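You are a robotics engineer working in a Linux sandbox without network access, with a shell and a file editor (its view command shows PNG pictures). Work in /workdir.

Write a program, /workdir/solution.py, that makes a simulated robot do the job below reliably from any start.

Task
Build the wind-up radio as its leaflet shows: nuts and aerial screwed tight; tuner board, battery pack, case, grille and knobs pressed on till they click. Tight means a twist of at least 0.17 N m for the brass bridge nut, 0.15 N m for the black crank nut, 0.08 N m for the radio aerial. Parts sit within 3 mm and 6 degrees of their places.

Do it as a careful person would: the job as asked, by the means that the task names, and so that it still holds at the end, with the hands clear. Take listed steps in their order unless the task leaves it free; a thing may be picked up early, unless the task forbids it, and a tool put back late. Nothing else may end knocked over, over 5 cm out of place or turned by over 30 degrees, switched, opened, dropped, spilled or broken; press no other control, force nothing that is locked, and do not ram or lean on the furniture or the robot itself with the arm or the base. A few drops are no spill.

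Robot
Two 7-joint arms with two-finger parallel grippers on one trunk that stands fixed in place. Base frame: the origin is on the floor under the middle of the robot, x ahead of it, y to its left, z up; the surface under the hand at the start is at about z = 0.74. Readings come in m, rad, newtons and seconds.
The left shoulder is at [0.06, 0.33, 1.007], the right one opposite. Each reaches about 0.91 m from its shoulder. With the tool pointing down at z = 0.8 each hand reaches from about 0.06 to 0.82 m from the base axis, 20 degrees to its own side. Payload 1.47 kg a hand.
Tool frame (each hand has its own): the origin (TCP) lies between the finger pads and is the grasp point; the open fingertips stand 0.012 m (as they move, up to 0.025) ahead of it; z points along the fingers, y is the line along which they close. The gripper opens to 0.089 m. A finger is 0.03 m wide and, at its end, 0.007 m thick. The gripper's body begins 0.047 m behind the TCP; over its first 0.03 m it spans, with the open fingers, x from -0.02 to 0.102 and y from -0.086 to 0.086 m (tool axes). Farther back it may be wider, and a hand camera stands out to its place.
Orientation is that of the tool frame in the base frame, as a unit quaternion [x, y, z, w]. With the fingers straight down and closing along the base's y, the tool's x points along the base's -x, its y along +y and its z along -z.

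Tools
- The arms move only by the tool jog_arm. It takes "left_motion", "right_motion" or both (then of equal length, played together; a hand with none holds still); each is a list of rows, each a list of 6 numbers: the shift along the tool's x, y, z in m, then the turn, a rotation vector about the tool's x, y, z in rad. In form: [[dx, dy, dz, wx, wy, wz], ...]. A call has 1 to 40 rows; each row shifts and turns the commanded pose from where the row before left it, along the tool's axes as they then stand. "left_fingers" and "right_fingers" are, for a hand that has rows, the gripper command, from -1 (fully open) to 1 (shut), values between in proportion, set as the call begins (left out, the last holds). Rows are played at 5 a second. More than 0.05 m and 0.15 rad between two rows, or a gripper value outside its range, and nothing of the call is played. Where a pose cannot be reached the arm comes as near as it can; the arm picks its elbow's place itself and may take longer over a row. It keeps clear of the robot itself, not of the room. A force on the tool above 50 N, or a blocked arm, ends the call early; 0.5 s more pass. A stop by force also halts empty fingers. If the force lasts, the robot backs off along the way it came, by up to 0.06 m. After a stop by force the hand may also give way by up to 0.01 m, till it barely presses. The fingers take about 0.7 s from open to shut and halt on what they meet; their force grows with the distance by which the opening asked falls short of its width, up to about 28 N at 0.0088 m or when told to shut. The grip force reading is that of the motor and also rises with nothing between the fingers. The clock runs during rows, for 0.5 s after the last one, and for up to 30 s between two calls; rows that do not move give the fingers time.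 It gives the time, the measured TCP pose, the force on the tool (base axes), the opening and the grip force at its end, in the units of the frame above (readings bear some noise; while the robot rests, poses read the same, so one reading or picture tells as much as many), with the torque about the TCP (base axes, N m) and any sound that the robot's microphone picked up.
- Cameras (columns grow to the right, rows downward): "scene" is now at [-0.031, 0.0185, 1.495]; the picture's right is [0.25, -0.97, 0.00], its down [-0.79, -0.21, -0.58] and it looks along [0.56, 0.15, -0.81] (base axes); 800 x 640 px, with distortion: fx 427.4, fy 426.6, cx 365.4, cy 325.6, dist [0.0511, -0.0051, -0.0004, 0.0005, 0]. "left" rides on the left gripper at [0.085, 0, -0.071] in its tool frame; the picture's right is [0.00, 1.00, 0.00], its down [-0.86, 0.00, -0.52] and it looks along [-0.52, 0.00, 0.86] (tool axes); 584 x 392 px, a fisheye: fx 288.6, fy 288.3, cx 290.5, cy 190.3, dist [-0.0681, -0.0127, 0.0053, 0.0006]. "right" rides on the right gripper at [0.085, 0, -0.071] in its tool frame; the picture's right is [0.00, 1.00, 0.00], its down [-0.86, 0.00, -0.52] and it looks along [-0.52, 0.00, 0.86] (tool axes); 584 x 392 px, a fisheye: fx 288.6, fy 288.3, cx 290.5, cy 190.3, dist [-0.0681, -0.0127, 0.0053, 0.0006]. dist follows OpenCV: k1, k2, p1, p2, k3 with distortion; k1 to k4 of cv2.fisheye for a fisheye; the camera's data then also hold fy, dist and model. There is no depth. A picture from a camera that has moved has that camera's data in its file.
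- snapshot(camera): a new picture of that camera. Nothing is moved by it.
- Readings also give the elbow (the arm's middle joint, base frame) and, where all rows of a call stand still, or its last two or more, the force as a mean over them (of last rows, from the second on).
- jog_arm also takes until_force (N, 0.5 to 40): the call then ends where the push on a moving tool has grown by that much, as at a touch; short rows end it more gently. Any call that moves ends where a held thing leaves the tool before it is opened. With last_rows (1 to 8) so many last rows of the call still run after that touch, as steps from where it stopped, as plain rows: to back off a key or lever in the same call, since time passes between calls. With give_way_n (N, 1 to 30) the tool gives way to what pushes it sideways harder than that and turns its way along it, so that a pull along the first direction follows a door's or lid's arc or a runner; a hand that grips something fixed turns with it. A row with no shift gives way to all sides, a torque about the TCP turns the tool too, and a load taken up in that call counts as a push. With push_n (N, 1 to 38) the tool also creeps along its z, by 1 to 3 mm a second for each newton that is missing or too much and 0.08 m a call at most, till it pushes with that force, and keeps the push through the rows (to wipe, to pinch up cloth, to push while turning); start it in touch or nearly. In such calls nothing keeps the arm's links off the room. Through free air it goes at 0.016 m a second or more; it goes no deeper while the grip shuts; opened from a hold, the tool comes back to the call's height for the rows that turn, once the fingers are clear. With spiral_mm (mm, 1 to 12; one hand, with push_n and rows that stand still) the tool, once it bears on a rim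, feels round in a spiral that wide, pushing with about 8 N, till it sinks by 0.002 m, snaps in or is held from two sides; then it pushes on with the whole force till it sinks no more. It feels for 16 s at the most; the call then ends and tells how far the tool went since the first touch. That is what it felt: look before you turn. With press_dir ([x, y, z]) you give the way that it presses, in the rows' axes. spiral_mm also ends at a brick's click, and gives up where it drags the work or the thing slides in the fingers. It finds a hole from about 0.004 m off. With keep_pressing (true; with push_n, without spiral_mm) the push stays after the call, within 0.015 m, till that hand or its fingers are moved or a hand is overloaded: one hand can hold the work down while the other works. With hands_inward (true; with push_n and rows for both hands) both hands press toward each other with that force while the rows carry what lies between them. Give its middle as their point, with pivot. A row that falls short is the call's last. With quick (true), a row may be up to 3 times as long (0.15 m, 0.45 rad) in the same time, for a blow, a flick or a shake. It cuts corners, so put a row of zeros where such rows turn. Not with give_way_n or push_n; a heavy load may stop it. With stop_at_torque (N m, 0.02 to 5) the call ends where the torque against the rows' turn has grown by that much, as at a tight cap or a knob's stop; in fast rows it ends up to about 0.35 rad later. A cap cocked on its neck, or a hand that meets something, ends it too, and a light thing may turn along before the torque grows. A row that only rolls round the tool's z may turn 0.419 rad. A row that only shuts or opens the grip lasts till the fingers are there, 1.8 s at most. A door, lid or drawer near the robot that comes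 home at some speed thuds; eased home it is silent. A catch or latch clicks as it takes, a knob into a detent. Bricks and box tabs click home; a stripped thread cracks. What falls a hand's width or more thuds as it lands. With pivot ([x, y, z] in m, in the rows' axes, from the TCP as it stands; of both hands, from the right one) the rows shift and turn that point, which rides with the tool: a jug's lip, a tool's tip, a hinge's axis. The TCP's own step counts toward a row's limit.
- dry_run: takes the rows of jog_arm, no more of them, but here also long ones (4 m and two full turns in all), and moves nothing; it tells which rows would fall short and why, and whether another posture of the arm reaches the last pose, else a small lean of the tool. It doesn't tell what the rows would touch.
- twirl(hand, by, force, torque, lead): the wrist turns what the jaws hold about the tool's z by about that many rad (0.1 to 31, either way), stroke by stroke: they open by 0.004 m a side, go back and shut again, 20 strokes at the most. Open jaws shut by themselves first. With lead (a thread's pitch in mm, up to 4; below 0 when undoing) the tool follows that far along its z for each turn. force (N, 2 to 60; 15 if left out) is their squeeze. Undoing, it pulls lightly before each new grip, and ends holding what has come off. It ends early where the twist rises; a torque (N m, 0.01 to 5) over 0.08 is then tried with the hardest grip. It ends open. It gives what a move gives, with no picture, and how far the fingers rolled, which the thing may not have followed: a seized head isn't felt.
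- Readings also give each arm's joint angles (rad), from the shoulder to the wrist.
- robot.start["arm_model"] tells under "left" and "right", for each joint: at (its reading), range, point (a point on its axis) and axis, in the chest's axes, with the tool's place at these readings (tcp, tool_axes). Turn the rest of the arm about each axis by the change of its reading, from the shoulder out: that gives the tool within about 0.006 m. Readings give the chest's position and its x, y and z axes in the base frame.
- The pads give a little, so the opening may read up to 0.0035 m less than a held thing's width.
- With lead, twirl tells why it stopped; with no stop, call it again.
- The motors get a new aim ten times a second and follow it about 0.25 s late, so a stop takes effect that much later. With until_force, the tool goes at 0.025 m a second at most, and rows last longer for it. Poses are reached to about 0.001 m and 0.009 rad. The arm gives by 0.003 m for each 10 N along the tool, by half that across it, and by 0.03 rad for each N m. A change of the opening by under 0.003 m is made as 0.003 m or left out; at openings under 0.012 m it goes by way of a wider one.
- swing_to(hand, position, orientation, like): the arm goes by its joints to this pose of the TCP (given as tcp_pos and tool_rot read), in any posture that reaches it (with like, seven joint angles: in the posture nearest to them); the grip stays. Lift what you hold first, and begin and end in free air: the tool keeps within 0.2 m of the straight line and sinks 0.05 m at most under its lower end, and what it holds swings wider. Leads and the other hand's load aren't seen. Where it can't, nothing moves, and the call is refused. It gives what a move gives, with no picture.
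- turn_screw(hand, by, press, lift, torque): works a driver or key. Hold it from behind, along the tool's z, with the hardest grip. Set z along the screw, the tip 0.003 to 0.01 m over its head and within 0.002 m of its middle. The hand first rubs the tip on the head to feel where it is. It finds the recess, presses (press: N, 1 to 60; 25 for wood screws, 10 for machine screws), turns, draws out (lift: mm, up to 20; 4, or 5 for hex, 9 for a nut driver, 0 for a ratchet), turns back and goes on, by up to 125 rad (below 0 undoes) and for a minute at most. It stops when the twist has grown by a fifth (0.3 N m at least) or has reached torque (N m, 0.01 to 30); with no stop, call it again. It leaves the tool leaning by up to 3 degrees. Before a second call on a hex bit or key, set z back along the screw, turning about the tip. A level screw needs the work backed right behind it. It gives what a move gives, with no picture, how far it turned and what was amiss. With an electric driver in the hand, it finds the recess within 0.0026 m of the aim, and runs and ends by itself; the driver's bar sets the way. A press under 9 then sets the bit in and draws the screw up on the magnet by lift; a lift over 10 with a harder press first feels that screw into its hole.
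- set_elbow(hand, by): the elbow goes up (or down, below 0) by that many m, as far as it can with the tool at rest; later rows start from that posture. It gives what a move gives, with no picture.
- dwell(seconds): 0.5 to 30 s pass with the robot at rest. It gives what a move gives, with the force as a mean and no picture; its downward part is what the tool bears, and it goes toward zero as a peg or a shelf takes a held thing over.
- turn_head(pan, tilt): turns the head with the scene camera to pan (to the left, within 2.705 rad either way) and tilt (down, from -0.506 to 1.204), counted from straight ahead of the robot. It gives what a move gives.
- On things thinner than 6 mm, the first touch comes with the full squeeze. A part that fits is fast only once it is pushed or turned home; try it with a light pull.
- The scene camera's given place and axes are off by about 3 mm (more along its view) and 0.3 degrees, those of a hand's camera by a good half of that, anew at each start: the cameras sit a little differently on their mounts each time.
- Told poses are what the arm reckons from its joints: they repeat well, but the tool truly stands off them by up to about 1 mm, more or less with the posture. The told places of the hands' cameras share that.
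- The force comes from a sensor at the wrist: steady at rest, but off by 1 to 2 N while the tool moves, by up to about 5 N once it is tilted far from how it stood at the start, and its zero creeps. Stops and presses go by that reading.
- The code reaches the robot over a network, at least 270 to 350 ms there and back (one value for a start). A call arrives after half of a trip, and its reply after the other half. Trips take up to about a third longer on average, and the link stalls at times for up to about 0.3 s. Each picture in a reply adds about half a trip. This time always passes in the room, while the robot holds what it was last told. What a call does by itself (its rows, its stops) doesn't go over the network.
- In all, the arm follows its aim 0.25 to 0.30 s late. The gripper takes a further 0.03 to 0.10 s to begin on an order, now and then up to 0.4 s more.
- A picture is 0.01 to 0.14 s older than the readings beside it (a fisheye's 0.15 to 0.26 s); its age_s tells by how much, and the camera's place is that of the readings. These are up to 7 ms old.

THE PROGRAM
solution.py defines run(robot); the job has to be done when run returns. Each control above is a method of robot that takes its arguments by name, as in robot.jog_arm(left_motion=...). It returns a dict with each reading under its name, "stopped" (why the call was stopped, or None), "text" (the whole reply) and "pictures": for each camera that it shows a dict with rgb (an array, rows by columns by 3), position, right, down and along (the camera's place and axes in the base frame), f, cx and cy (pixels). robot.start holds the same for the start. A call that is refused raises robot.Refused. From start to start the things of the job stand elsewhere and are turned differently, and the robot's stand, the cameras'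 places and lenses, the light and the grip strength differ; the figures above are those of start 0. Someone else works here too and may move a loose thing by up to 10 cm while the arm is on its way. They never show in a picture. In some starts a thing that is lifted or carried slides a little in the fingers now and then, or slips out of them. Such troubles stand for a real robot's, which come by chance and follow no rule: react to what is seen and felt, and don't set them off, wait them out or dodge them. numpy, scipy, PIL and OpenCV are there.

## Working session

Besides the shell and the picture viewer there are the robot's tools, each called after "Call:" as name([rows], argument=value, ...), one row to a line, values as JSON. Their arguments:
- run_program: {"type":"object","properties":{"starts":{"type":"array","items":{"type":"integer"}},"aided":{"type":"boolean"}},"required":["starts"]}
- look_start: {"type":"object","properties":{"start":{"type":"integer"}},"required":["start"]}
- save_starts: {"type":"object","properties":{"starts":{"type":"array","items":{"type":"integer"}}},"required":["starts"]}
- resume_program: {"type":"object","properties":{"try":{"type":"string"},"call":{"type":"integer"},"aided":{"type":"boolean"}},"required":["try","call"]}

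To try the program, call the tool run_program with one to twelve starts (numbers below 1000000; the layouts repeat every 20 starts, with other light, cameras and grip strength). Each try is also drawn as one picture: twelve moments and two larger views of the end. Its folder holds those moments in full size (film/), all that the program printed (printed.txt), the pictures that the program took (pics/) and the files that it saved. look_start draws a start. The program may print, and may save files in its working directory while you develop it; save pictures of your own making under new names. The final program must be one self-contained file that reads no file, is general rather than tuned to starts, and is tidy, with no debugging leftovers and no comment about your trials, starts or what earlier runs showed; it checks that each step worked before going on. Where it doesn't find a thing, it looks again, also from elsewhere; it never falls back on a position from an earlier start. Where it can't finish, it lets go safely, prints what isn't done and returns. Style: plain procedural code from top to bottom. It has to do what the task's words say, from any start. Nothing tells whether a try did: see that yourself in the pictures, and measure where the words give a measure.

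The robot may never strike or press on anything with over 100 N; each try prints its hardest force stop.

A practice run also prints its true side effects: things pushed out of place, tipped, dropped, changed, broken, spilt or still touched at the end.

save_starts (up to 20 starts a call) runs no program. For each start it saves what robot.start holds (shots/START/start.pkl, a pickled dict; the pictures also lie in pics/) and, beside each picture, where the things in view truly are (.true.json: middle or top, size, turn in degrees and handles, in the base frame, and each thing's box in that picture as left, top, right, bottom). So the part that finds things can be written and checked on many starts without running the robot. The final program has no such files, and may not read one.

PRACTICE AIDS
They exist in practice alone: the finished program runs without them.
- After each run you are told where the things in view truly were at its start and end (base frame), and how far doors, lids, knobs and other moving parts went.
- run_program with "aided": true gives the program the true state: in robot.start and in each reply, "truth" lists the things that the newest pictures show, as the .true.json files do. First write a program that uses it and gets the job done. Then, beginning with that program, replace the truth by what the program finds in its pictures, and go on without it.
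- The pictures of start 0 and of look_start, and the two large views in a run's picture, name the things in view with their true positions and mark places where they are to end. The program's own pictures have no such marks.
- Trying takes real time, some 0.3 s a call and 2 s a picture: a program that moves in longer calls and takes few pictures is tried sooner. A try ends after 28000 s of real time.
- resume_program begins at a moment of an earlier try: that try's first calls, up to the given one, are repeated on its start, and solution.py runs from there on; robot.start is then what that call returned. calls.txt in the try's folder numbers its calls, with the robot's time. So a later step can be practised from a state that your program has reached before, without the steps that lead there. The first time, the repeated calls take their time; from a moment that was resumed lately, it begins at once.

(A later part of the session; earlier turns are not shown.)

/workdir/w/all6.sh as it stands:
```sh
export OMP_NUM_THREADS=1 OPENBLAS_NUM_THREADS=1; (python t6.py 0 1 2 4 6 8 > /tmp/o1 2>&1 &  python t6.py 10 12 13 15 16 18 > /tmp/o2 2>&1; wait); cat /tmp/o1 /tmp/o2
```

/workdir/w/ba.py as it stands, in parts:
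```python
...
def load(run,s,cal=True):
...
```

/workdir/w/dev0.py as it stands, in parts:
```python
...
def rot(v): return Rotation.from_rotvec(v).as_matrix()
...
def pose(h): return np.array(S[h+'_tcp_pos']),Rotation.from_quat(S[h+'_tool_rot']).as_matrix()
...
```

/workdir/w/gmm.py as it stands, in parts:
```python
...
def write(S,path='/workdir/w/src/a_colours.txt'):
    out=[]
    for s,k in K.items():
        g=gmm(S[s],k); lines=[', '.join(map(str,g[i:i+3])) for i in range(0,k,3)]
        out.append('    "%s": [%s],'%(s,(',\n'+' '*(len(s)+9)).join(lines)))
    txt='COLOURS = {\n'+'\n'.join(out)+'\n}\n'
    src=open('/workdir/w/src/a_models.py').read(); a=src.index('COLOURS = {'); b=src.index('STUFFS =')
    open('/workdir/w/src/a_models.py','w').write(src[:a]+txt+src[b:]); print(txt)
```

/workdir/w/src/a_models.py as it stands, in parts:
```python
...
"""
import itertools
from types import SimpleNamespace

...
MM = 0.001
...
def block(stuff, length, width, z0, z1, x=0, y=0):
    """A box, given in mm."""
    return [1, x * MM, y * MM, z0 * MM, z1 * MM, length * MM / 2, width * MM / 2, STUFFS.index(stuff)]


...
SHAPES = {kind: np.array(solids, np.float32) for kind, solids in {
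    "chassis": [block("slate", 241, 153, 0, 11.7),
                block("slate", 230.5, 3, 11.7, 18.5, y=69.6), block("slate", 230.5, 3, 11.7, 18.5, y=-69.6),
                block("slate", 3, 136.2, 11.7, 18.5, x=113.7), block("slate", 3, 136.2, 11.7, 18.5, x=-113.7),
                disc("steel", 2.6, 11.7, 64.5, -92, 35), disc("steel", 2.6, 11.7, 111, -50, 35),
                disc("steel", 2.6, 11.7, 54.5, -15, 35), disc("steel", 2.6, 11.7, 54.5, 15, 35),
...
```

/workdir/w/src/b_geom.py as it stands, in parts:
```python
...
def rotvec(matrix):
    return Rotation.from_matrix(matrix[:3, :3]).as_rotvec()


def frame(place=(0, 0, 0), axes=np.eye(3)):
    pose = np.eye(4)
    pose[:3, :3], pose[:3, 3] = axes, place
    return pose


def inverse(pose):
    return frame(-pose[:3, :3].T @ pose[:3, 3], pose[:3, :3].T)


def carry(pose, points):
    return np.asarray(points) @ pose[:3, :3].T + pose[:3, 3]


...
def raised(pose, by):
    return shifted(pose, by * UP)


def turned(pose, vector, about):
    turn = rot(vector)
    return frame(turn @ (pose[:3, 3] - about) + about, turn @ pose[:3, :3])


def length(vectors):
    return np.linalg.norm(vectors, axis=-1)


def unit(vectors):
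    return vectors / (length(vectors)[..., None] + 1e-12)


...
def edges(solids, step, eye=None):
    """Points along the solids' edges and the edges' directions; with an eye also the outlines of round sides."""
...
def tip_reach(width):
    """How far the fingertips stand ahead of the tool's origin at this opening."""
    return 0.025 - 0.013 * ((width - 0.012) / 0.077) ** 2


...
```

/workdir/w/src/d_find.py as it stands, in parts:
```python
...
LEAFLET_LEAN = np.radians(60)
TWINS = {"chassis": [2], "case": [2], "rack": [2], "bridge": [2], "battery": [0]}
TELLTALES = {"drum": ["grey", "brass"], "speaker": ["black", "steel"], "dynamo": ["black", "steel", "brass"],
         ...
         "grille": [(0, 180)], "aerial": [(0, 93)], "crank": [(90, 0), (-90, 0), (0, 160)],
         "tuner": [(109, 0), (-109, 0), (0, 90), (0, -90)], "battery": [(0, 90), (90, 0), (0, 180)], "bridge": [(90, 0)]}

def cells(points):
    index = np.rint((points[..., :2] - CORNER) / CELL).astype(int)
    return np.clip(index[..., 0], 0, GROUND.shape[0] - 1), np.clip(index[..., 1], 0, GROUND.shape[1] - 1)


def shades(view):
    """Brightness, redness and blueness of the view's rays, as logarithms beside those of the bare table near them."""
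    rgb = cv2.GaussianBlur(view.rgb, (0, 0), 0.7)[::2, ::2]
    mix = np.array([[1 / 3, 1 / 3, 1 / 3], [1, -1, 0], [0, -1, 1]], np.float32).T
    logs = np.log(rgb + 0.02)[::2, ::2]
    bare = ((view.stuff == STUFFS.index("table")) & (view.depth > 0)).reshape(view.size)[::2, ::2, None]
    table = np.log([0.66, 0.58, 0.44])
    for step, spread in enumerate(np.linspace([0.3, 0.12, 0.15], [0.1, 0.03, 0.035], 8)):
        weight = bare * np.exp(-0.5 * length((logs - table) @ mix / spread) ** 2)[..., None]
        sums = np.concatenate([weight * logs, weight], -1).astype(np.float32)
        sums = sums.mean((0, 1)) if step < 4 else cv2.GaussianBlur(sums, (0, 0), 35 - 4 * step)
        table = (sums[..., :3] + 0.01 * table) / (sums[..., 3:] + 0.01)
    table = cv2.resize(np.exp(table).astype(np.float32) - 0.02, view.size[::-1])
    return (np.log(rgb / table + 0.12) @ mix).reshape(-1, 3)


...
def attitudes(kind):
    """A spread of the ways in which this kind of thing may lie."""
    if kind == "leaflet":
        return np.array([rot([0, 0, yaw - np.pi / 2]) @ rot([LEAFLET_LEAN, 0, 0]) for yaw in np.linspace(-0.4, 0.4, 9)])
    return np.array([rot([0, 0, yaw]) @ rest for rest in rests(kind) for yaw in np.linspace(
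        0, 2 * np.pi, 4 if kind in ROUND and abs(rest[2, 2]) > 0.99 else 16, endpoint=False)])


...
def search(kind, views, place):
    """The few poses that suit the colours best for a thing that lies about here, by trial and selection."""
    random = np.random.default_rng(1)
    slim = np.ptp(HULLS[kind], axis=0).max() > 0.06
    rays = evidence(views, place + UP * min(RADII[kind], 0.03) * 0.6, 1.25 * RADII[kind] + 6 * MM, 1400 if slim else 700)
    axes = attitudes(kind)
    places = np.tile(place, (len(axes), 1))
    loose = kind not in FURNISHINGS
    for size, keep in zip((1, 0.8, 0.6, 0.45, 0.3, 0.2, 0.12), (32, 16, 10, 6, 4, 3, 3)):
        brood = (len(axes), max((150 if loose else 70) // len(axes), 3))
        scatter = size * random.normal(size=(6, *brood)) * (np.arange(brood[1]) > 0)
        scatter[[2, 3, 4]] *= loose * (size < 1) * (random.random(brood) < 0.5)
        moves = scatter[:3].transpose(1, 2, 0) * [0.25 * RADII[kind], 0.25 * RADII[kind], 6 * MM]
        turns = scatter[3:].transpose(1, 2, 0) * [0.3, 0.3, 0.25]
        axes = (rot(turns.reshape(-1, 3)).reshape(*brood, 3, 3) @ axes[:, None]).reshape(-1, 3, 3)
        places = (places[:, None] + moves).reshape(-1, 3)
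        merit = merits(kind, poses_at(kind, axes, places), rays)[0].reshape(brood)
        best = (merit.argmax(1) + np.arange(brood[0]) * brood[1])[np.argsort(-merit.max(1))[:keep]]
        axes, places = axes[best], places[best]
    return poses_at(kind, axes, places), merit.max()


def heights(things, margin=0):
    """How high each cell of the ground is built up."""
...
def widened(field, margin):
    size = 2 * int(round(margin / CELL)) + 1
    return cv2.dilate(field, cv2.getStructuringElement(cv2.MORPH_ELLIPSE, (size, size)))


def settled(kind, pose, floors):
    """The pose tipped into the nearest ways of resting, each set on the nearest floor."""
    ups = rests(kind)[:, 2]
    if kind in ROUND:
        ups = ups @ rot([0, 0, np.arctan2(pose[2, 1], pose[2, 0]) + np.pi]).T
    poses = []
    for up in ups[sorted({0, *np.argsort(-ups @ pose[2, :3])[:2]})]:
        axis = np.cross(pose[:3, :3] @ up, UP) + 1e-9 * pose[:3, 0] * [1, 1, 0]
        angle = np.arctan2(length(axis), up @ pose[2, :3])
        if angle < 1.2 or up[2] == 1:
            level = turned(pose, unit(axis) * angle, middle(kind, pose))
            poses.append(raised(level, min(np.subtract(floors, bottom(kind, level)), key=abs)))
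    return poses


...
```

```bash
cd /workdir/w; python - <<'E'
s=open('src/d_find.py').read()
def rep(a,b):
    global s
    assert a in s,a
    s=s.replace(a,b)
rep("if angle < 1.2 or up[2] == 1:","if angle < 1.2 or up[2] > 0.99:")
rep('''    for step, spread in enumerate(np.linspace([0.3, 0.12, 0.15], [0.1, 0.03, 0.035], 8)):
''','''    for step, spread in enumerate([*np.linspace([0.3, 0.12, 0.15], [0.2, 0.03, 0.04], 5),
                                   *np.linspace([0.2, 0.03, 0.035], [0.1, 0.025, 0.03], 4)]):
''')
rep("if step < 4 else cv2.GaussianBlur(sums, (0, 0), 35 - 4 * step)","if step < 5 else cv2.GaussianBlur(sums, (0, 0), 31 - 3 * step)")
rep("(109, 0), (-109, 0)","(109, 0), (-101, 0)")
rep('"bridge": [2], "battery": [0]}','"bridge": [2], "tuner": [2], "battery": [0]}')
rep('''    axes = attitudes(kind)
    places = np.tile(place, (len(axes), 1))
''','''    axes = attitudes(kind)
    places = place + axes @ (MIDDLES[kind] - MIDDLES[kind] * (kind != "tuner")) * [1, 1, 0]
''')
rep('''(MIDDLES[kind] - MIDDLES[kind] * (kind != "tuner")) * [1, 1, 0]''','''MIDDLES[kind] * [1, 1, 0] * (kind == "tuner")''')
rep('''1.25 * RADII[kind] + 6 * MM, 1400 if slim else 700)''','''(1.5 if slim else 1.3) * RADII[kind] + 6 * MM,
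                    2000 if slim else 700)''')
open('src/d_find.py','w').write(s)
E
python train.py >/dev/null; bash all6.sh
```

```text
0 spacer 259 q 1.68 sh 0.36 tilt 25 [-13. 155.  17.] 26 BAD
0 took 24 missing [] [] []
1 took 21 missing [] [] []
2 dynamo 648 q 0.60 sh 0.54 tilt 89 [-0. -0. -0.] 1 
2 took 24 missing [] ['brass nut', 'spacer', 'spacer'] ['brass nut', 'spacer', 'spacer']
4 took 23 missing [] ['tuner', 'spacer'] ['tuner']
6 dynamo 564 q 0.64 sh 0.57 tilt 3 [-0. -1. -3.] 3 
6 took 23 missing [] [] []
8 dynamo 845 q 0.45 sh 0.58 tilt 0 [ 0.  1. -0.] 0 
8 took 25 missing [] [] []
10 dynamo 661 q 0.86 sh 0.57 tilt 7 [ 2.  1. -4.] 8 BAD
10 took 24 missing [] [] []
12 dynamo 859 q 0.12 sh 0.66 tilt 0 [-1.  1. -0.] 0 
12 took 22 missing [] [] []
13 took 22 missing [] ['spacer'] ['spacer']
15 speaker 3256 q 1.64 sh 0.38 tilt 0 [ 3. -3.  0.] 0 BAD
15 dynamo 985 q 0.78 sh 0.53 tilt 0 [ 1. -0. -0.] 0 
15 took 25 missing [] ['cream gear'] ['cream gear']
16 dynamo 851 q 2.29 sh 0.22 tilt 169 [ 151. -169.    9.] 170 BAD
16 took 24 missing [] [] []
18 took 25 missing [] [] []
```

```bash
cd /workdir/w; cat > src/e_arm.py <<'E'


# ---------------------------------------------------------------------------------------------------- the arms

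HANDS = ("left", "right")
SHOULDERS = {"left": np.array([0.06, 0.33, 1.007]), "right": np.array([0.06, -0.33, 1.007])}
MIRRORED = {"left": np.array([-1, 1, -1, 1, -1, 1, -1]), "right": np.ones(7)}
JOINT_LIMITS = np.array([[-2.95, -1.9, -2.95, 0.1, -2.95, -1.55, -2.95], [2.95, 1.95, 2.95, 3.0, 2.95, 3.0, 2.95]])
UPPER_ARM, FOREARM, WRIST = (0.293, 0.0525), (0.3425, 0.0775), (0.2469, 0.076)
ARM_RADIUS = 0.07
OPEN = 0.0888
GAP = 5 * MM


class Trouble(Exception):
    """Something didn't go as planned, so that the program has to look and plan afresh."""


def pointing(yaw, lean=0.0):
    """The tool's axes with its camera on the side of yaw, and the fingers leaning from straight down toward it."""
    return rot([0, 0, yaw]) @ rot([0, -lean, 0]) @ np.diag([1.0, -1.0, -1.0])


def dot(first, second):
    return np.einsum("...i,...i->...", first, second)


def postures(job, hand, tools, ground, rolls=59):
    """The easiest joint angles for each pose of the tool, and their strain (inf where the arm can't get there).

    For each angle of the last joint the others follow in closed form."""
    roll = np.linspace(-2.9, 2.9, rolls)
    x, y, z, place = (tools[:, None, :3, i] for i in range(4))
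    crank = np.sin(roll)[:, None] * y - np.cos(roll)[:, None] * x
    hinge = np.cross(z, crank)
    reach = place + WRIST[1] * crank - WRIST[0] * z - SHOULDERS[hand]
    span, way = length(reach), unit(reach)
    upper, lower = np.hypot(*UPPER_ARM), np.hypot(*FOREARM)
    bend = np.arccos(np.clip((span ** 2 - upper ** 2 - lower ** 2) / (2 * upper * lower), -1, 1))
    rise = np.arctan2(lower * np.sin(bend), upper + lower * np.cos(bend))
    first = rise + np.arctan2(*UPPER_ARM[::-1])
    second = bend - rise + np.arctan2(*FOREARM[::-1])
    across = hinge - dot(way, hinge)[..., None] * way
    swivel = -dot(way, hinge) / (np.tan(second) * length(across) + 1e-12)
    below = np.cross(way, unit(across))
    below *= np.where(below[..., 2:] > 0, -1, 1) * np.sqrt(1 - np.clip(swivel, -1, 1) ** 2)[..., None]
    inward = np.clip(swivel, -1, 1)[..., None] * unit(across) + below
    pivot = np.cross(way, inward)
    upper_axis = np.cos(first)[..., None] * way - np.sin(first)[..., None] * inward
    lower_axis = np.cos(second)[..., None] * way + np.sin(second)[..., None] * inward
    twist = np.arctan2(pivot[..., 2], -np.cross(pivot, upper_axis)[..., 2])
    side = np.where(np.abs(twist) > np.pi / 2, -1, 1)
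    joints = np.stack([np.arctan2(side * upper_axis[..., 1], side * upper_axis[..., 0]),
                       side * np.arccos(np.clip(upper_axis[..., 2], -1, 1)), np.arctan(np.tan(twist)), first + second,
                       np.arctan2(-dot(hinge, np.cross(pivot, lower_axis)), dot(hinge, pivot)),
                       np.arctan2(-dot(crank, lower_axis), dot(z, lower_axis)), roll + 0 * span], -1)
    elbow = SHOULDERS[hand] + upper * (np.cos(rise)[..., None] * way - np.sin(rise)[..., None] * inward)
    wrist = SHOULDERS[hand] + reach
    possible = ((np.abs(swivel) < 1) & (span < upper + lower - 0.012) & (arm_room(job, elbow, wrist, ground) > 0)
                & ((joints > JOINT_LIMITS[0]) & (joints < JOINT_LIMITS[1])).all(-1))
    strain = np.where(possible, 2 * pivot[..., 2] ** 2 + 0.15 * joints[..., 4] ** 2 + (np.maximum(span - 0.59, 0) / 0.04) ** 2
                      + 6 * np.maximum(np.abs(roll) - 2.4, 0) ** 2 + (np.maximum(0.26 - span, 0) / 0.04) ** 2, np.inf)
    return joints[np.arange(len(tools)), strain.argmin(1)] * MIRRORED[hand], strain.min(1)


def limb(job, hand, joints):
    """The tool's pose, the elbow and the wrist at these joint angles."""
    model = job.robot.start["arm_model"][hand]
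    moved, points = frame(job.reading["chest position"]), []
    for point, axis, change in zip(np.array(model["point"]), unit(np.array(model["axis"])), joints - model["at"]):
        points.append(carry(moved, point))
        moved = moved @ turned(np.eye(4), axis * change, point)
    return moved @ frame(model["tcp"], np.transpose(model["tool_axes"])), points[3], points[5]


def terrain(job, without=None):
    """The heights of all that stands about, widened by 2, 7 and 16 mm for the hand and by its radius for the arm."""
    top = heights([thing for thing in job.things if thing is not without and thing is not job.held])
    return [widened(top, margin * MM) for margin in (2, 7, 16)] + [cv2.dilate(top, np.ones((51, 51)))]


def above(field, points):
    return points[..., 2] - field[cells(points)]


def arm_room(job, elbow, wrist, ground):
    """How far the arm stays from the wall beside the table, and from what stands on the table."""
    return np.minimum.reduce([elbow[..., 1] - job.wall, wrist[..., 1] - job.wall, above(ground[3], wrist),
                              above(ground[3], (elbow + 2 * wrist) / 3), above(ground[3], elbow)]) - ARM_RADIUS


def lattice(solids, step):
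    """Points all over the faces of these blocks."""
    points = []
    for _, x, y, z0, z1, a, b, _ in solids:
        low, high = np.array([x - a, y - b, z0]), np.array([x + a, y + b, z1])
        grid = np.stack(np.meshgrid(*(np.linspace(0, 1, int(size / step) + 2) for size in high - low)), -1).reshape(-1, 3)
        points.append(low + grid[(grid % 1 == 0).any(1)] * (high - low))
    return np.concatenate(points)


@functools.cache
def hand_points(width, gap=GAP):
    """Points on the fingers, from where they hold this width to where they have let it go, and on the rest of the hand."""
    half, tip, gap = width / MM / 2, tip_reach(width) / MM, gap / MM
    tips = [solid for side in (-1, 1) for solid in (
        block("black", 29.4, 7.8 + gap, tip - 38, tip, y=side * (half + 3.9 + gap / 2)),
        block("black", 20, 0, tip - 38, tip - 13, y=side * (half + gap + 12.5)))]
    rest = [block("black", 24, 2 * (half + gap + 20), -47, tip - 40, y=0), block("black", 24, 2 * half + 2 * gap + 100, -80, tip - 55),
            block("white", 42, 106, -110, -47), block("white", 78, 104, -170, -110), block("white", 90, 90, -250, -170),
            block("black", 20, 28, -125, -75, x=-48), block("black", 36, 46, -110, -57, x=84),
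            block("black", 46, 40, -170, -90, x=43)]
    rest = lattice(rest, 14 * MM)
    return lattice(tips, 6.5 * MM), rest[(np.abs(rest[:, 1]) > width / 2) | (rest[:, 2] < -46 * MM)]


def placed(poses, points):
    return points @ poses[:, :3, :3].transpose(0, 2, 1) + poses[:, None, :3, 3]


def crowding(job, tools, width, ground):
    """For each pose of the tool, how near the hand comes to other things: 0 if not at all, inf if it would touch."""
    tips, rest = (placed(tools, points) for points in hand_points(width))
    touching = (above(ground[0], tips).min(1) < 0.9 * MM) | (above(ground[1], rest).min(1) < 4 * MM)
    return np.where(touching | (rest[..., 1].min(1) < job.wall + 0.015), np.inf,
                    0.8 * (above(ground[1], tips).min(1) < 0) + 0.3 * (above(ground[2], tips).min(1) < 0)
                    + 0.6 * (above(ground[2], rest).min(1) < 9 * MM))


def act(job, control, **arguments):
    """Works one of the robot's controls and notes the readings."""
    try:
        job.reading.update(getattr(job.robot, control)(**arguments))
    except job.robot.Refused as refusal:
        raise Trouble(f"the arm refused: {refusal}") from None
    if job.held and opening(job, job.held.hand) < job.held.width / 2:
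        thing, job.held = job.held, None
        thing.pose, thing.sure = raised(tool(job, thing.hand) @ thing.in_hand, 0), False
        raise Trouble(f"the {thing.kind} slipped out of the fingers")


def tool(job, hand):
    return frame(job.reading[f"{hand}_tcp_pos"], Rotation.from_quat(job.reading[f"{hand}_tool_rot"]).as_matrix())


def opening(job, hand):
    return job.reading[f"{hand}_grip_width"]


def between(start, end, count, turn=None):
    """Evenly spaced poses on the straight way from start to end, without the start."""
    turn = rotvec(end @ inverse(start)) if turn is None else turn
    return [frame(start[:3, 3] + share * (end - start)[:3, 3], rot(share * turn) @ start[:3, :3])
            for share in np.arange(1, count + 1) / count]


def straight(start, end, step=0.04):
    return between(start, end, int(max(length((end - start)[:3, 3]) / step, length(rotvec(end @ inverse(start))) / 0.13)) + 1)


def follow(job, hand, start, poses, width=None, **options):
    """Moves the hand, which stands at start, through the poses; width sets the fingers as it begins."""
    steps = [inverse(before) @ after for before, after in zip([start, *poses], poses)]
    rows = [[*step[:3, 3], *rotvec(step)] for step in steps]
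    if width is not None:
        options[f"{hand}_fingers"] = float(np.clip(1 - 2 * width / OPEN, -1, 1))
    for first in range(0, len(rows), 40):
        act(job, "jog_arm", **{f"{hand}_motion": np.array(rows[first:first + 40]).tolist()}, **options)
        if job.reading["stopped"]:
            return False
    return True


def move(job, hand, goal, step=0.04, **options):
    """Moves the hand straight to the pose. Tells whether nothing stopped it."""
    return follow(job, hand, tool(job, hand), straight(tool(job, hand), goal, step), **options)


def set_fingers(job, hand, width):
    follow(job, hand, np.eye(4), [np.eye(4)], width)


def arrived(job, hand, goal):
    error = inverse(goal) @ tool(job, hand)
    return length(error[:3, 3]) < 6 * MM and length(rotvec(error)) < 0.05


def headroom(job, hand, tools, ground):
    """How far the hand and its load stay above everything at these poses of the tool."""
    points = [*hand_points(round(opening(job, hand), 2), 0.0)]
    if job.held and job.held.hand == hand:
        points.append(carry(job.held.in_hand, SKINS[job.held.kind]))
    points = placed(np.array(tools), np.concatenate(points))
    return min(above(ground[2], points).min(), points[..., 1].min() - job.wall)


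def glide(job, hand, goal, ground):
    """Takes the hand up, straight across as low as is clear, and down to the goal. Tells whether the arm can."""
    here = tool(job, hand)
    turn = rotvec(goal @ inverse(here))
    for turn in (turn, turn - 2 * np.pi * unit(turn)):
        count = int(max(length((goal - here)[:3, 3]) / 0.04, length(turn) / 0.13)) + 1
        for height in min(here[2, 3], goal[2, 3]) + np.arange(0, 0.3, 0.015):
            start, end = (raised(pose, max(height - pose[2, 3], 0)) for pose in (here, goal))
            way = [start, *between(start, end, count, turn)]
            if headroom(job, hand, way, ground) > 0.012:
                break
        else:
            continue
        joints, strain = postures(job, hand, np.array(way), ground)
        leaps = np.abs(np.diff([job.reading[f"{hand}_joint angles"], *joints], axis=0))[:, [4, 6]]
        if np.isfinite(strain).all() and leaps.max() < 1.5 and max(pose[2, 2] for pose in way) < -0.3:
            follow(job, hand, here, straight(here, start) + way + [end] + straight(end, goal))
            return arrived(job, hand, goal)
    return False


def swing(job, hand, goal, ground):
    """Takes the hand up till the way is clear, by its joints over the goal, and down to it."""
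    here = tool(job, hand)
    joints = np.array(job.reading[f"{hand}_joint angles"])
    least = min(arm_room(job, *limb(job, hand, joints)[1:], ground), 0) - 5 * MM
    for height in min(here[2, 3], goal[2, 3]) + np.arange(0, 0.36, 0.03):
        start, end = (raised(pose, max(height - pose[2, 3], 0)) for pose in (here, goal))
        (lifted, last), strain = postures(job, hand, np.array([start, end]), ground, 233)
        standing = postures(job, hand, here[None], ground, 233)
        rise = lifted - standing[0][0]
        first = joints + (rise if np.isfinite(strain[0] + standing[1][0]) and np.abs(rise).max() < 1 else 0)
        tools, elbows, wrists = map(np.array, zip(*(limb(job, hand, angles) for angles in np.linspace(first, last, 16))))
        if np.isfinite(strain[1]) and headroom(job, hand, tools, ground) > 0.025 and arm_room(job, elbows, wrists, ground).min() > least:
            if start[2, 3] > here[2, 3]:
                move(job, hand, start)
            act(job, "swing_to", hand=hand, position=end[:3, 3].tolist(),
                orientation=Rotation.from_matrix(end[:3, :3]).as_quat().tolist(), like=last.tolist())
            if end[2, 3] > goal[2, 3] and arrived(job, hand, end):
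                move(job, hand, goal)
            return arrived(job, hand, goal)
    return False


PARKED = {"left": frame([0.27, 0.52, 1.08], pointing(0.9)), "right": frame([0.3, -0.29, 1.1], pointing(-0.2))}
READY = {"left": frame([0.42, 0.3, 1.08], pointing(0)), "right": frame([0.42, -0.18, 1.08], pointing(0))}


def park(job, hand):
    if not arrived(job, hand, PARKED[hand]):
        travel(job, hand, PARKED[hand], make_way=False)


def travel(job, hand, goal, make_way=True):
    """Takes the hand through free air to the goal, once the other one is out of the way. A load is kept low."""
    if make_way:
        park(job, HANDS[hand == "left"])
    ground = terrain(job)
    near = length((goal - tool(job, hand))[:3, 3]) < 0.12 and length(rotvec(goal @ inverse(tool(job, hand)))) < 0.6
    ways = (glide, swing) if near or job.held else (swing, glide)
    if any(way(job, hand, goal, ground) for way in ways):
        return
    if not (any(way(job, hand, READY[hand], ground) for way in ways) and any(way(job, hand, goal, ground) for way in ways)):
        raise Trouble("the hand found no way")
E
python - <<'E'
s=open('/workdir/w/src/a_models.py').read()
s=s.replace("import itertools\n","import functools\n"); open('/workdir/w/src/a_models.py','w').write(s)
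s=open('/workdir/w/src/e_arm.py').read()
s=s.replace('''def placed(poses''','''def skin(solids):
    """Points on the solids' edges, and all over their flat faces."""
    return np.concatenate([edges(solids, 10 * MM)[0], *(lattice([solid], 20 * MM) for solid in solids if solid[0])])


SKINS = {kind: skin(solids) for kind, solids in SHAPES.items()}


def placed(poses''')
open('/workdir/w/src/e_arm.py','w').write(s)
E
cat > t17.py <<'E'
from lib import *
import dev0
d=pickle.load(open('../shots/0/start.pkl','rb')); table,th=pickle.load(open('lab0.pkl','rb'))
job=SimpleNamespace(robot=SimpleNamespace(start=d),reading=d,things=th,held=None,wall=-.45)
t0=time.time(); g=terrain(job); print('terrain',time.time()-t0)
for h in HANDS:
    T=np.array([PARKED[h],READY[h],tool(job,h),frame([.5,0,.8],pointing(1,.5)),frame([.5,0,.8],pointing(-2,-.5))])
    q,c=postures(job,h,T,g,233)
    for a,b,x in zip(T,q,c):
        P,e,w=limb(job,h,b); print(h,b,'%.2f'%x,(P-a)[:3,3]*1e3,np.degrees(length(rotvec(P@inverse(a)))).round(1),e,w)
    print(d[h+'_joint angles'],d[h+'_elbow'],limb(job,h,np.array(d[h+'_joint angles']))[1:])
T=np.array([frame([.5,0,.8],pointing(y,.5)) for y in np.linspace(0,6,1000)]); t0=time.time(); postures(job,'left',T,g); print(time.time()-t0); t0=time.time(); crowding(job,T,.02,g); print(time.time()-t0,[len(x) for x in hand_points(.02)])
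E
python t17.py
```

```text
terrain 0.0624690055847168
left [-0.71 -0.66 -0.01  2.3  -0.01  1.51  0.18] 0.00 [-0.06 -0.   -0.04] 0.0 [-0.05  0.24  1.27] [0.21 0.47 1.33]
left [ 0.06 -0.4   0.02  2.11  0.01  1.43  0.08] 0.00 [-0.04  0.03 -0.04] 0.0 [-0.    0.33  1.3 ] [0.34 0.31 1.33]
left [ 1.16 -0.53 -0.68  2.2  -0.33  1.38 -2.52] 0.31 [-0.02  0.06 -0.  ] 0.0 [0.05 0.45 1.28] [0.35 0.26 1.29]
left [ 0.9   0.58 -0.1   1.78 -0.52  0.98  2.15] 0.05 [ 0.01  0.02 -0.01] 0.0 [0.19 0.17 1.22] [ 0.4  -0.03  1.04]
left [ 0.86  0.62 -0.06  1.7  -0.49  1.07 -0.9 ] 0.04 [ 0.   -0.01 -0.02] 0.0 [0.2  0.17 1.22] [ 0.41 -0.05  1.04]
[1.051, -0.487, -0.597, 2.199, -0.272, 1.365, -2.576] [0.0358, 0.43, 1.2862] (array([0.04, 0.43, 1.29]), array([0.34, 0.26, 1.29]))
right [ 0.18 -0.79 -0.01  2.3  -0.01  1.62  0.38] 0.00 [0.1  0.   0.03] 0.0 [-0.11 -0.36  1.25] [ 0.23 -0.3   1.35]
right [ 0.42 -0.3  -0.02  2.02 -0.01  1.42  0.4 ] 0.00 [0.08 0.05 0.04] 0.0 [ 0.03 -0.35  1.3 ] [ 0.35 -0.21  1.33]
right [ 1.31 -0.26 -0.75  2.01 -0.18  1.32 -2.52] 0.16 [-0.02  0.01  0.02] 0.0 [ 0.08 -0.38  1.3 ] [ 0.38 -0.18  1.29]
right [ 0.1   0.42  0.54  2.32  0.25 -0.   -0.7 ] 0.10 [0.01 0.07 0.07] 0.0 [ 0.22 -0.29  1.26] [ 0.37 -0.12  0.99]
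right [0.19 0.41 0.47 2.25 0.68 0.12 1.92] 0.13 [-0.   -0.03  0.02] 0.0 [ 0.21 -0.28  1.26] [ 0.38 -0.1   1.  ]
[1.26, -0.248, -0.712, 2.014, -0.166, 1.319, -2.538] [0.0829, -0.3722, 1.3009] (array([ 0.08, -0.37,  1.3 ]), array([ 0.38, -0.18,  1.29]))
0.0358731746673584
0.12027740478515625 [312, 1138]
```

```bash
cd /workdir/w && ls -la . src && cat src/a_models.py
```

```text
.:
total 21268
drwxr-xr-x 4 agent agent    4096 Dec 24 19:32 .
drwxr-xr-x 7 agent agent    4096 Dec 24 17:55 ..
drwxr-xr-x 2 agent agent    4096 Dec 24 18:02 __pycache__
-rw-r--r-- 1 agent agent  380332 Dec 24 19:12 a.png
-rw-r--r-- 1 agent agent     167 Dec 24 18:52 all6.sh
-rw-r--r-- 1 agent agent 1529673 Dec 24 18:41 b.png
-rw-r--r-- 1 agent agent    5639 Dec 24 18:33 ba.py
-rw-r--r-- 1 agent agent   27302 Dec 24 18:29 ba1.pkl
-rw-r--r-- 1 agent agent    1208 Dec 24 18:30 cam.pkl
-rw-r--r-- 1 agent agent 9168374 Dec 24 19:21 col.pkl
-rw-r--r-- 1 agent agent    3241 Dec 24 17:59 dev0.py
-rw-r--r-- 1 agent agent    3752 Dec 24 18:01 geo.py
-rw-r--r-- 1 agent agent    1285 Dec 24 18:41 gmm.py
-rw-r--r-- 1 agent agent    1194 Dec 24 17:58 kin.py
-rw-r--r-- 1 agent agent  624774 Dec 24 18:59 lab0.pkl
-rw-r--r-- 1 agent agent  624774 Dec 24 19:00 lab1.pkl
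-rw-r--r-- 1 agent agent  624774 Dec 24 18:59 lab10.pkl
-rw-r--r-- 1 agent agent  624774 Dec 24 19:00 lab12.pkl
-rw-r--r-- 1 agent agent  624774 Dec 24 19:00 lab13.pkl
-rw-r--r-- 1 agent agent  624774 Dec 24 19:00 lab15.pkl
-rw-r--r-- 1 agent agent  624774 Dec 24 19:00 lab16.pkl
-rw-r--r-- 1 agent agent  624774 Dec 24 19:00 lab18.pkl
-rw-r--r-- 1 agent agent  624774 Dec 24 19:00 lab2.pkl
-rw-r--r-- 1 agent agent  624778 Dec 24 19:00 lab4.pkl
-rw-r--r-- 1 agent agent  624774 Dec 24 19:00 lab6.pkl
-rw-r--r-- 1 agent agent  624774 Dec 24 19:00 lab8.pkl
-rw-r--r-- 1 agent agent    2843 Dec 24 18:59 label.py
-rw-r--r-- 1 agent agent 2999290 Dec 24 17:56 leaf.png
-rw-r--r-- 1 agent agent    1024 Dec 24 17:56 leaf.py
-rw-r--r-- 1 agent agent    1844 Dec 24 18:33 lib.py
-rw-r--r-- 1 agent agent    1074 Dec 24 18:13 m1.py
drwxr-xr-x 2 agent agent    4096 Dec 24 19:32 src
-rw-r--r-- 1 agent agent     878 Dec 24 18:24 t1.py
-rw-r--r-- 1 agent agent     939 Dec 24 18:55 t10.py
-rw-r--r-- 1 agent agent     443 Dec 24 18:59 t11.py
-rw-r--r-- 1 agent agent     825 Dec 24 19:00 t12.py
-rw-r--r-- 1 agent agent     776 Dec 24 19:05 t13.py
-rw-r--r-- 1 agent agent     640 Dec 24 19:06 t14.py
-rw-r--r-- 1 agent agent     887 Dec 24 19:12 t15.py
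-rw-r--r-- 1 agent agent     652 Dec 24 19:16 t16.py
-rw-r--r-- 1 agent agent     923 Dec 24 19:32 t17.py
-rw-r--r-- 1 agent agent     910 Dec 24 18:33 t2.py
-rw-r--r-- 1 agent agent    1152 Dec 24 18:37 t3.py
-rw-r--r-- 1 agent agent    2523 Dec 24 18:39 t4.py
-rw-r--r-- 1 agent agent    1635 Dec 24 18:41 t5.py
-rw-r--r-- 1 agent agent    1590 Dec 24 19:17 t6.py
-rw-r--r-- 1 agent agent     970 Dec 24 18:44 t7.py
-rw-r--r-- 1 agent agent     679 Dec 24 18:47 t8.py
-rw-r--r-- 1 agent agent     797 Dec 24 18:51 t9.py
-rw-r--r-- 1 agent agent    1552 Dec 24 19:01 train.py

src:
total 68
drwxr-xr-x 2 agent agent  4096 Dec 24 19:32 .
drwxr-xr-x 4 agent agent  4096 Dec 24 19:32 ..
-rw-r--r-- 1 agent agent  7923 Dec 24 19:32 a_models.py
-rw-r--r-- 1 agent agent  6590 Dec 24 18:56 b_geom.py
-rw-r--r-- 1 agent agent  6232 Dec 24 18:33 c_fit.py
-rw-r--r-- 1 agent agent 18247 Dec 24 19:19 d_find.py
-rw-r--r-- 1 agent agent 13824 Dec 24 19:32 e_arm.py
"""Builds the wind-up radio of the leaflet.

Every part is known as a few simple solids. The hand cameras find the parts by colour and fit the solids to their
edges. A part that lies badly is laid down afresh until it can be taken the way it goes in; it is then set over its
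place by sight, put in by feel, and looked at again before the next one is begun.
"""
import functools
from types import SimpleNamespace

import cv2
import numpy as np
from scipy.spatial.transform import Rotation

MM = 0.001
TABLE = 0.74
UP = np.array([0.0, 0.0, 1.0])

# ---------------------------------------------------------------------------------------------------- the things

# How each stuff looks beside the table top, from lit to shaded, all in hundredths: a shade's share, its brightness,
# redness and blueness (see shades), and how much its brightness and its hue vary.
COLOURS = {
    "table": [(70, 12, 0, 0, 5, 1), (17, 1, 1, -1, 7, 2), (9, -14, 3, -3, 10, 2),
              (4, -38, 4, -6, 14, 2), (1, -77, 6, -14, 18, 3)],
    "room": [(10, -40, 25, 6, 14, 6), (15, -41, -17, -1, 15, 3), (22, -70, 45, -4, 15, 5),
             (15, -71, -5, 13, 31, 3), (12, -129, 11, -6, 38, 17), (26, -199, 2, -1, 6, 4)],
    "wood": [(33, 12, 6, -10, 8, 2), (53, -3, 9, -13, 9, 2), (14, -51, 14, -21, 21, 4)],
    "paper": [(38, 40, -10, 19, 10, 2), (41, -14, -13, 10, 29, 8), (21, -81, -48, 14, 12, 7)],
    "teal": [(27, -26, -41, 17, 16, 6), (34, -42, -62, 20, 11, 4), (39, -106, -44, 2, 21, 8)],
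    "blue": [(21, 17, -58, 48, 14, 6), (63, -71, -68, 63, 29, 5), (15, -99, -48, 51, 25, 8)],
    "red": [(18, -16, 59, 8, 11, 7), (19, -40, 83, 3, 11, 6), (33, -56, 104, -5, 9, 5),
            (31, -117, 109, -12, 29, 12)],
    "orange": [(28, -11, 35, -25, 7, 5), (23, -26, 46, -40, 8, 6), (20, -45, 56, -57, 14, 8),
               (29, -116, 69, -56, 21, 11)],
    "yellow": [(22, 5, 4, -49, 8, 4), (33, -4, 7, -65, 9, 5), (23, -11, 8, -87, 8, 6),
               (22, -72, 20, -89, 37, 13)],
    "lime": [(17, 3, -38, -24, 8, 7), (31, -17, -51, -44, 9, 6), (32, -33, -66, -64, 8, 6),
             (20, -102, -48, -73, 32, 14)],
    "green": [(21, -65, -35, -22, 18, 10), (21, -91, -60, -41, 12, 7), (18, -130, -27, -37, 33, 11),
              (40, -136, -62, -54, 14, 8)],
    "white": [(14, 37, -9, 16, 9, 2), (59, 20, -5, 10, 10, 2), (14, -20, -2, 3, 16, 3),
              (13, -68, 5, -13, 22, 5)],
    "cream": [(28, 46, -10, 16, 8, 2), (45, 32, -8, 12, 9, 2), (27, -10, -4, 2, 19, 4)],
    "brass": [(9, 34, -5, -18, 12, 8), (17, -6, 6, -41, 27, 7), (23, -48, 16, -59, 26, 5),
              (26, -81, 22, -76, 23, 6), (25, -89, 28, -94, 14, 6)],
    "steel": [(17, 20, -9, 15, 29, 4), (24, -39, 4, -12, 17, 4), (26, -42, -2, 1, 37, 4),
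              (11, -82, 5, -20, 33, 7), (22, -160, -3, 5, 24, 5)],
    "grey": [(42, -22, -9, 18, 35, 3), (28, -70, -6, 10, 37, 4), (30, -98, -1, -4, 46, 6)],
    "black": [(39, -100, -4, 13, 25, 3), (25, -134, -2, 5, 22, 4), (19, -167, 9, -13, 22, 7),
              (18, -184, -6, 1, 12, 7)],
    "slate": [(78, -88, -7, 15, 22, 2), (15, -126, -4, 9, 22, 3), (7, -151, 3, -3, 33, 5)],
    "hole": [(18, -54, 11, -15, 45, 6), (53, -92, -6, 13, 33, 3), (30, -162, -4, 1, 38, 7)],
}
STUFFS = list(COLOURS)


def disc(stuff, radius, z0, z1, x=0, y=0, top_radius=None):
    """An upright cylinder or cone, given in mm."""
    return [0, x * MM, y * MM, z0 * MM, z1 * MM, radius * MM, (top_radius or radius) * MM, STUFFS.index(stuff)]


def block(stuff, length, width, z0, z1, x=0, y=0):
    """A box, given in mm."""
    return [1, x * MM, y * MM, z0 * MM, z1 * MM, length * MM / 2, width * MM / 2, STUFFS.index(stuff)]


def bore(radius, z0, z1, x=0, y=0):
    """A hole, as a plug that just shows on the faces at z0 and z1."""
    return disc("hole", radius, z0 - 0.05, z1 + 0.05, x, y)


# Each in its own frame: the origin under its middle, z up as it sits in the radio.
SHAPES = {kind: np.array(solids, np.float32) for kind, solids in {
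    "chassis": [block("slate", 241, 153, 0, 11.7),
                block("slate", 230.5, 3, 11.7, 18.5, y=69.6), block("slate", 230.5, 3, 11.7, 18.5, y=-69.6),
                block("slate", 3, 136.2, 11.7, 18.5, x=113.7), block("slate", 3, 136.2, 11.7, 18.5, x=-113.7),
                disc("steel", 2.6, 11.7, 64.5, -92, 35), disc("steel", 2.6, 11.7, 111, -50, 35),
                disc("steel", 2.6, 11.7, 54.5, -15, 35), disc("steel", 2.6, 11.7, 54.5, 15, 35),
                disc("steel", 2.6, 11.7, 64.5, 74, 35),
                disc("grey", 17.4, 11.7, 21.5, 41.2, 35), bore(14.4, 11.7, 21.5, 41.2, 35),
                disc("grey", 19.9, 11.7, 21.5, -68, -35), bore(16.4, 11.7, 21.5, -68, -35),
                disc("grey", 5.3, 11.7, 23.7, -14, -46), disc("grey", 2.5, 23.7, 32.5, -14, -46),
                disc("grey", 5.3, 11.7, 23.7, 20, -23), disc("grey", 2.5, 23.7, 32.5, 20, -23),
                disc("grey", 5.3, 11.7, 23.7, 54, -46), disc("grey", 2.5, 23.7, 32.5, 54, -46),
                block("grey", 22, 36, 11.7, 27.7, 94, -35), block("hole", 15.4, 29.4, 12, 27.75, 94, -35)],
    "case": [block("teal", 238, 150, 0, 62.7), block("black", 76, 20, 62.7, 78, 16, 16.5),
             block("paper", 71, 17, 77, 78.05, 16, 16.5),
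             disc("teal", 25, 62.7, 69, -68, -35), bore(21.7, 62, 69, -68, -35), bore(8.9, 62, 62.7, -50, 35),
             bore(4.6, 62, 62.7, -3, -31), bore(4.6, 62, 62.7, 43, -31),
             disc("steel", 8, 62.7, 74, 98, 45), bore(4.8, 65, 74, 98, 45)],
    "rack": [block("wood", 270, 180, 0, 14.3), bore(16.8, 5, 14.3, 95, -18),
             disc("wood", 2.5, 14.3, 27.5, -100, -22), disc("wood", 2.5, 14.3, 27.5, -45, -22),
             disc("wood", 2.5, 14.3, 27.5, -95, 48), disc("wood", 2.5, 14.3, 27.5, -20, 48),
             disc("wood", 2.5, 14.3, 27.5, 45, 48),
             block("wood", 10, 28, 14.3, 26, -90, -72), block("wood", 10, 28, 14.3, 26, 30, -72)],
    "leaflet": [block("paper", 424, 320, 0, 3)],
    "bridge": [block("blue", 190, 26, 0, 6), bore(3.2, 0, 6, -83), bore(8.5, 0, 6, -41), bore(3.2, 0, 6, -6),
               bore(3.2, 0, 6, 24), bore(3.2, 0, 6, 83)],
    "tuner": [block("green", 83.4, 37.6, 0, 2.9), bore(3.3, 0, 2.9, -34, -11), bore(3.3, 0, 2.9, 0, 12),
              bore(3.3, 0, 2.9, 34, -11), block("white", 19.6, 21, 2.9, 19.6, -23, 4), disc("steel", 8.4, 2.9, 17.6, 23, 4),
              disc("brass", 2.7, 19.6, 61.3, -23, 4), disc("brass", 2.7, 17.6, 61.3, 23, 4),
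              block("black", 17, 7.2, 2.9, 4.5, 0, -9)],
    "battery": [block("lime", 13.2, 27.4, 0.7, 49.3), disc("steel", 2.7, 0, 1, y=-7), disc("steel", 2.7, 0, 1, y=7)],
    "red gear": [disc("red", 6.5, 0, 14.5), disc("red", 8.2, 14.5, 24), disc("red", 18.9, 24, 33), bore(3.1, 0, 33)],
    "knob": [disc("orange", 12.3, 0, 15.8), bore(3.5, 0, 10)],
    "grille": [disc("white", 28.8, 0, 12.3), bore(25.3, 0, 10)],
    "drum": [disc("grey", 25.9, 0, 12), disc("brass", 7.7, 12, 80), bore(3, 0, 80)],
    "speaker": [disc("black", 16, 0, 20), disc("steel", 12.8, 20, 41.7, top_radius=26.7), disc("steel", 27.7, 41.7, 48.3),
                disc("black", 24.5, 47, 48.35)],
    "crank": [disc("yellow", 11.8, 0, 8.6), bore(2.9, 0, 8.6), block("yellow", 45, 13, 0, 8.4, x=32.3),
              disc("black", 7.6, 8.4, 27, x=48)],
    "cream gear": [disc("cream", 8.7, 0, 15), disc("cream", 21.3, 15, 24), disc("cream", 6.3, 24, 34.2),
                   bore(3.2, 0, 34.2)],
    "aerial": [disc("brass", 2.8, 0, 10), disc("black", 7.7, 10, 31), disc("steel", 2.7, 31, 84), disc("steel", 2, 84, 101),
               disc("steel", 2.8, 101, 105.5)],
    "dynamo": [disc("black", 13.9, 0, 3), disc("steel", 13.6, 3, 21.8), disc("brass", 7.1, 21.8, 31.8)],
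    "spacer": [disc("white", 7.7, 0, 35.2), bore(3.1, 0, 35.2)],
    "brass nut": [disc("brass", 6.9, 0, 3), disc("brass", 11.6, 3, 14.2), bore(3.1, 0, 14.2)],
    "black nut": [disc("black", 12.1, 0, 16), bore(3, 0, 10)],
}.items()}
```

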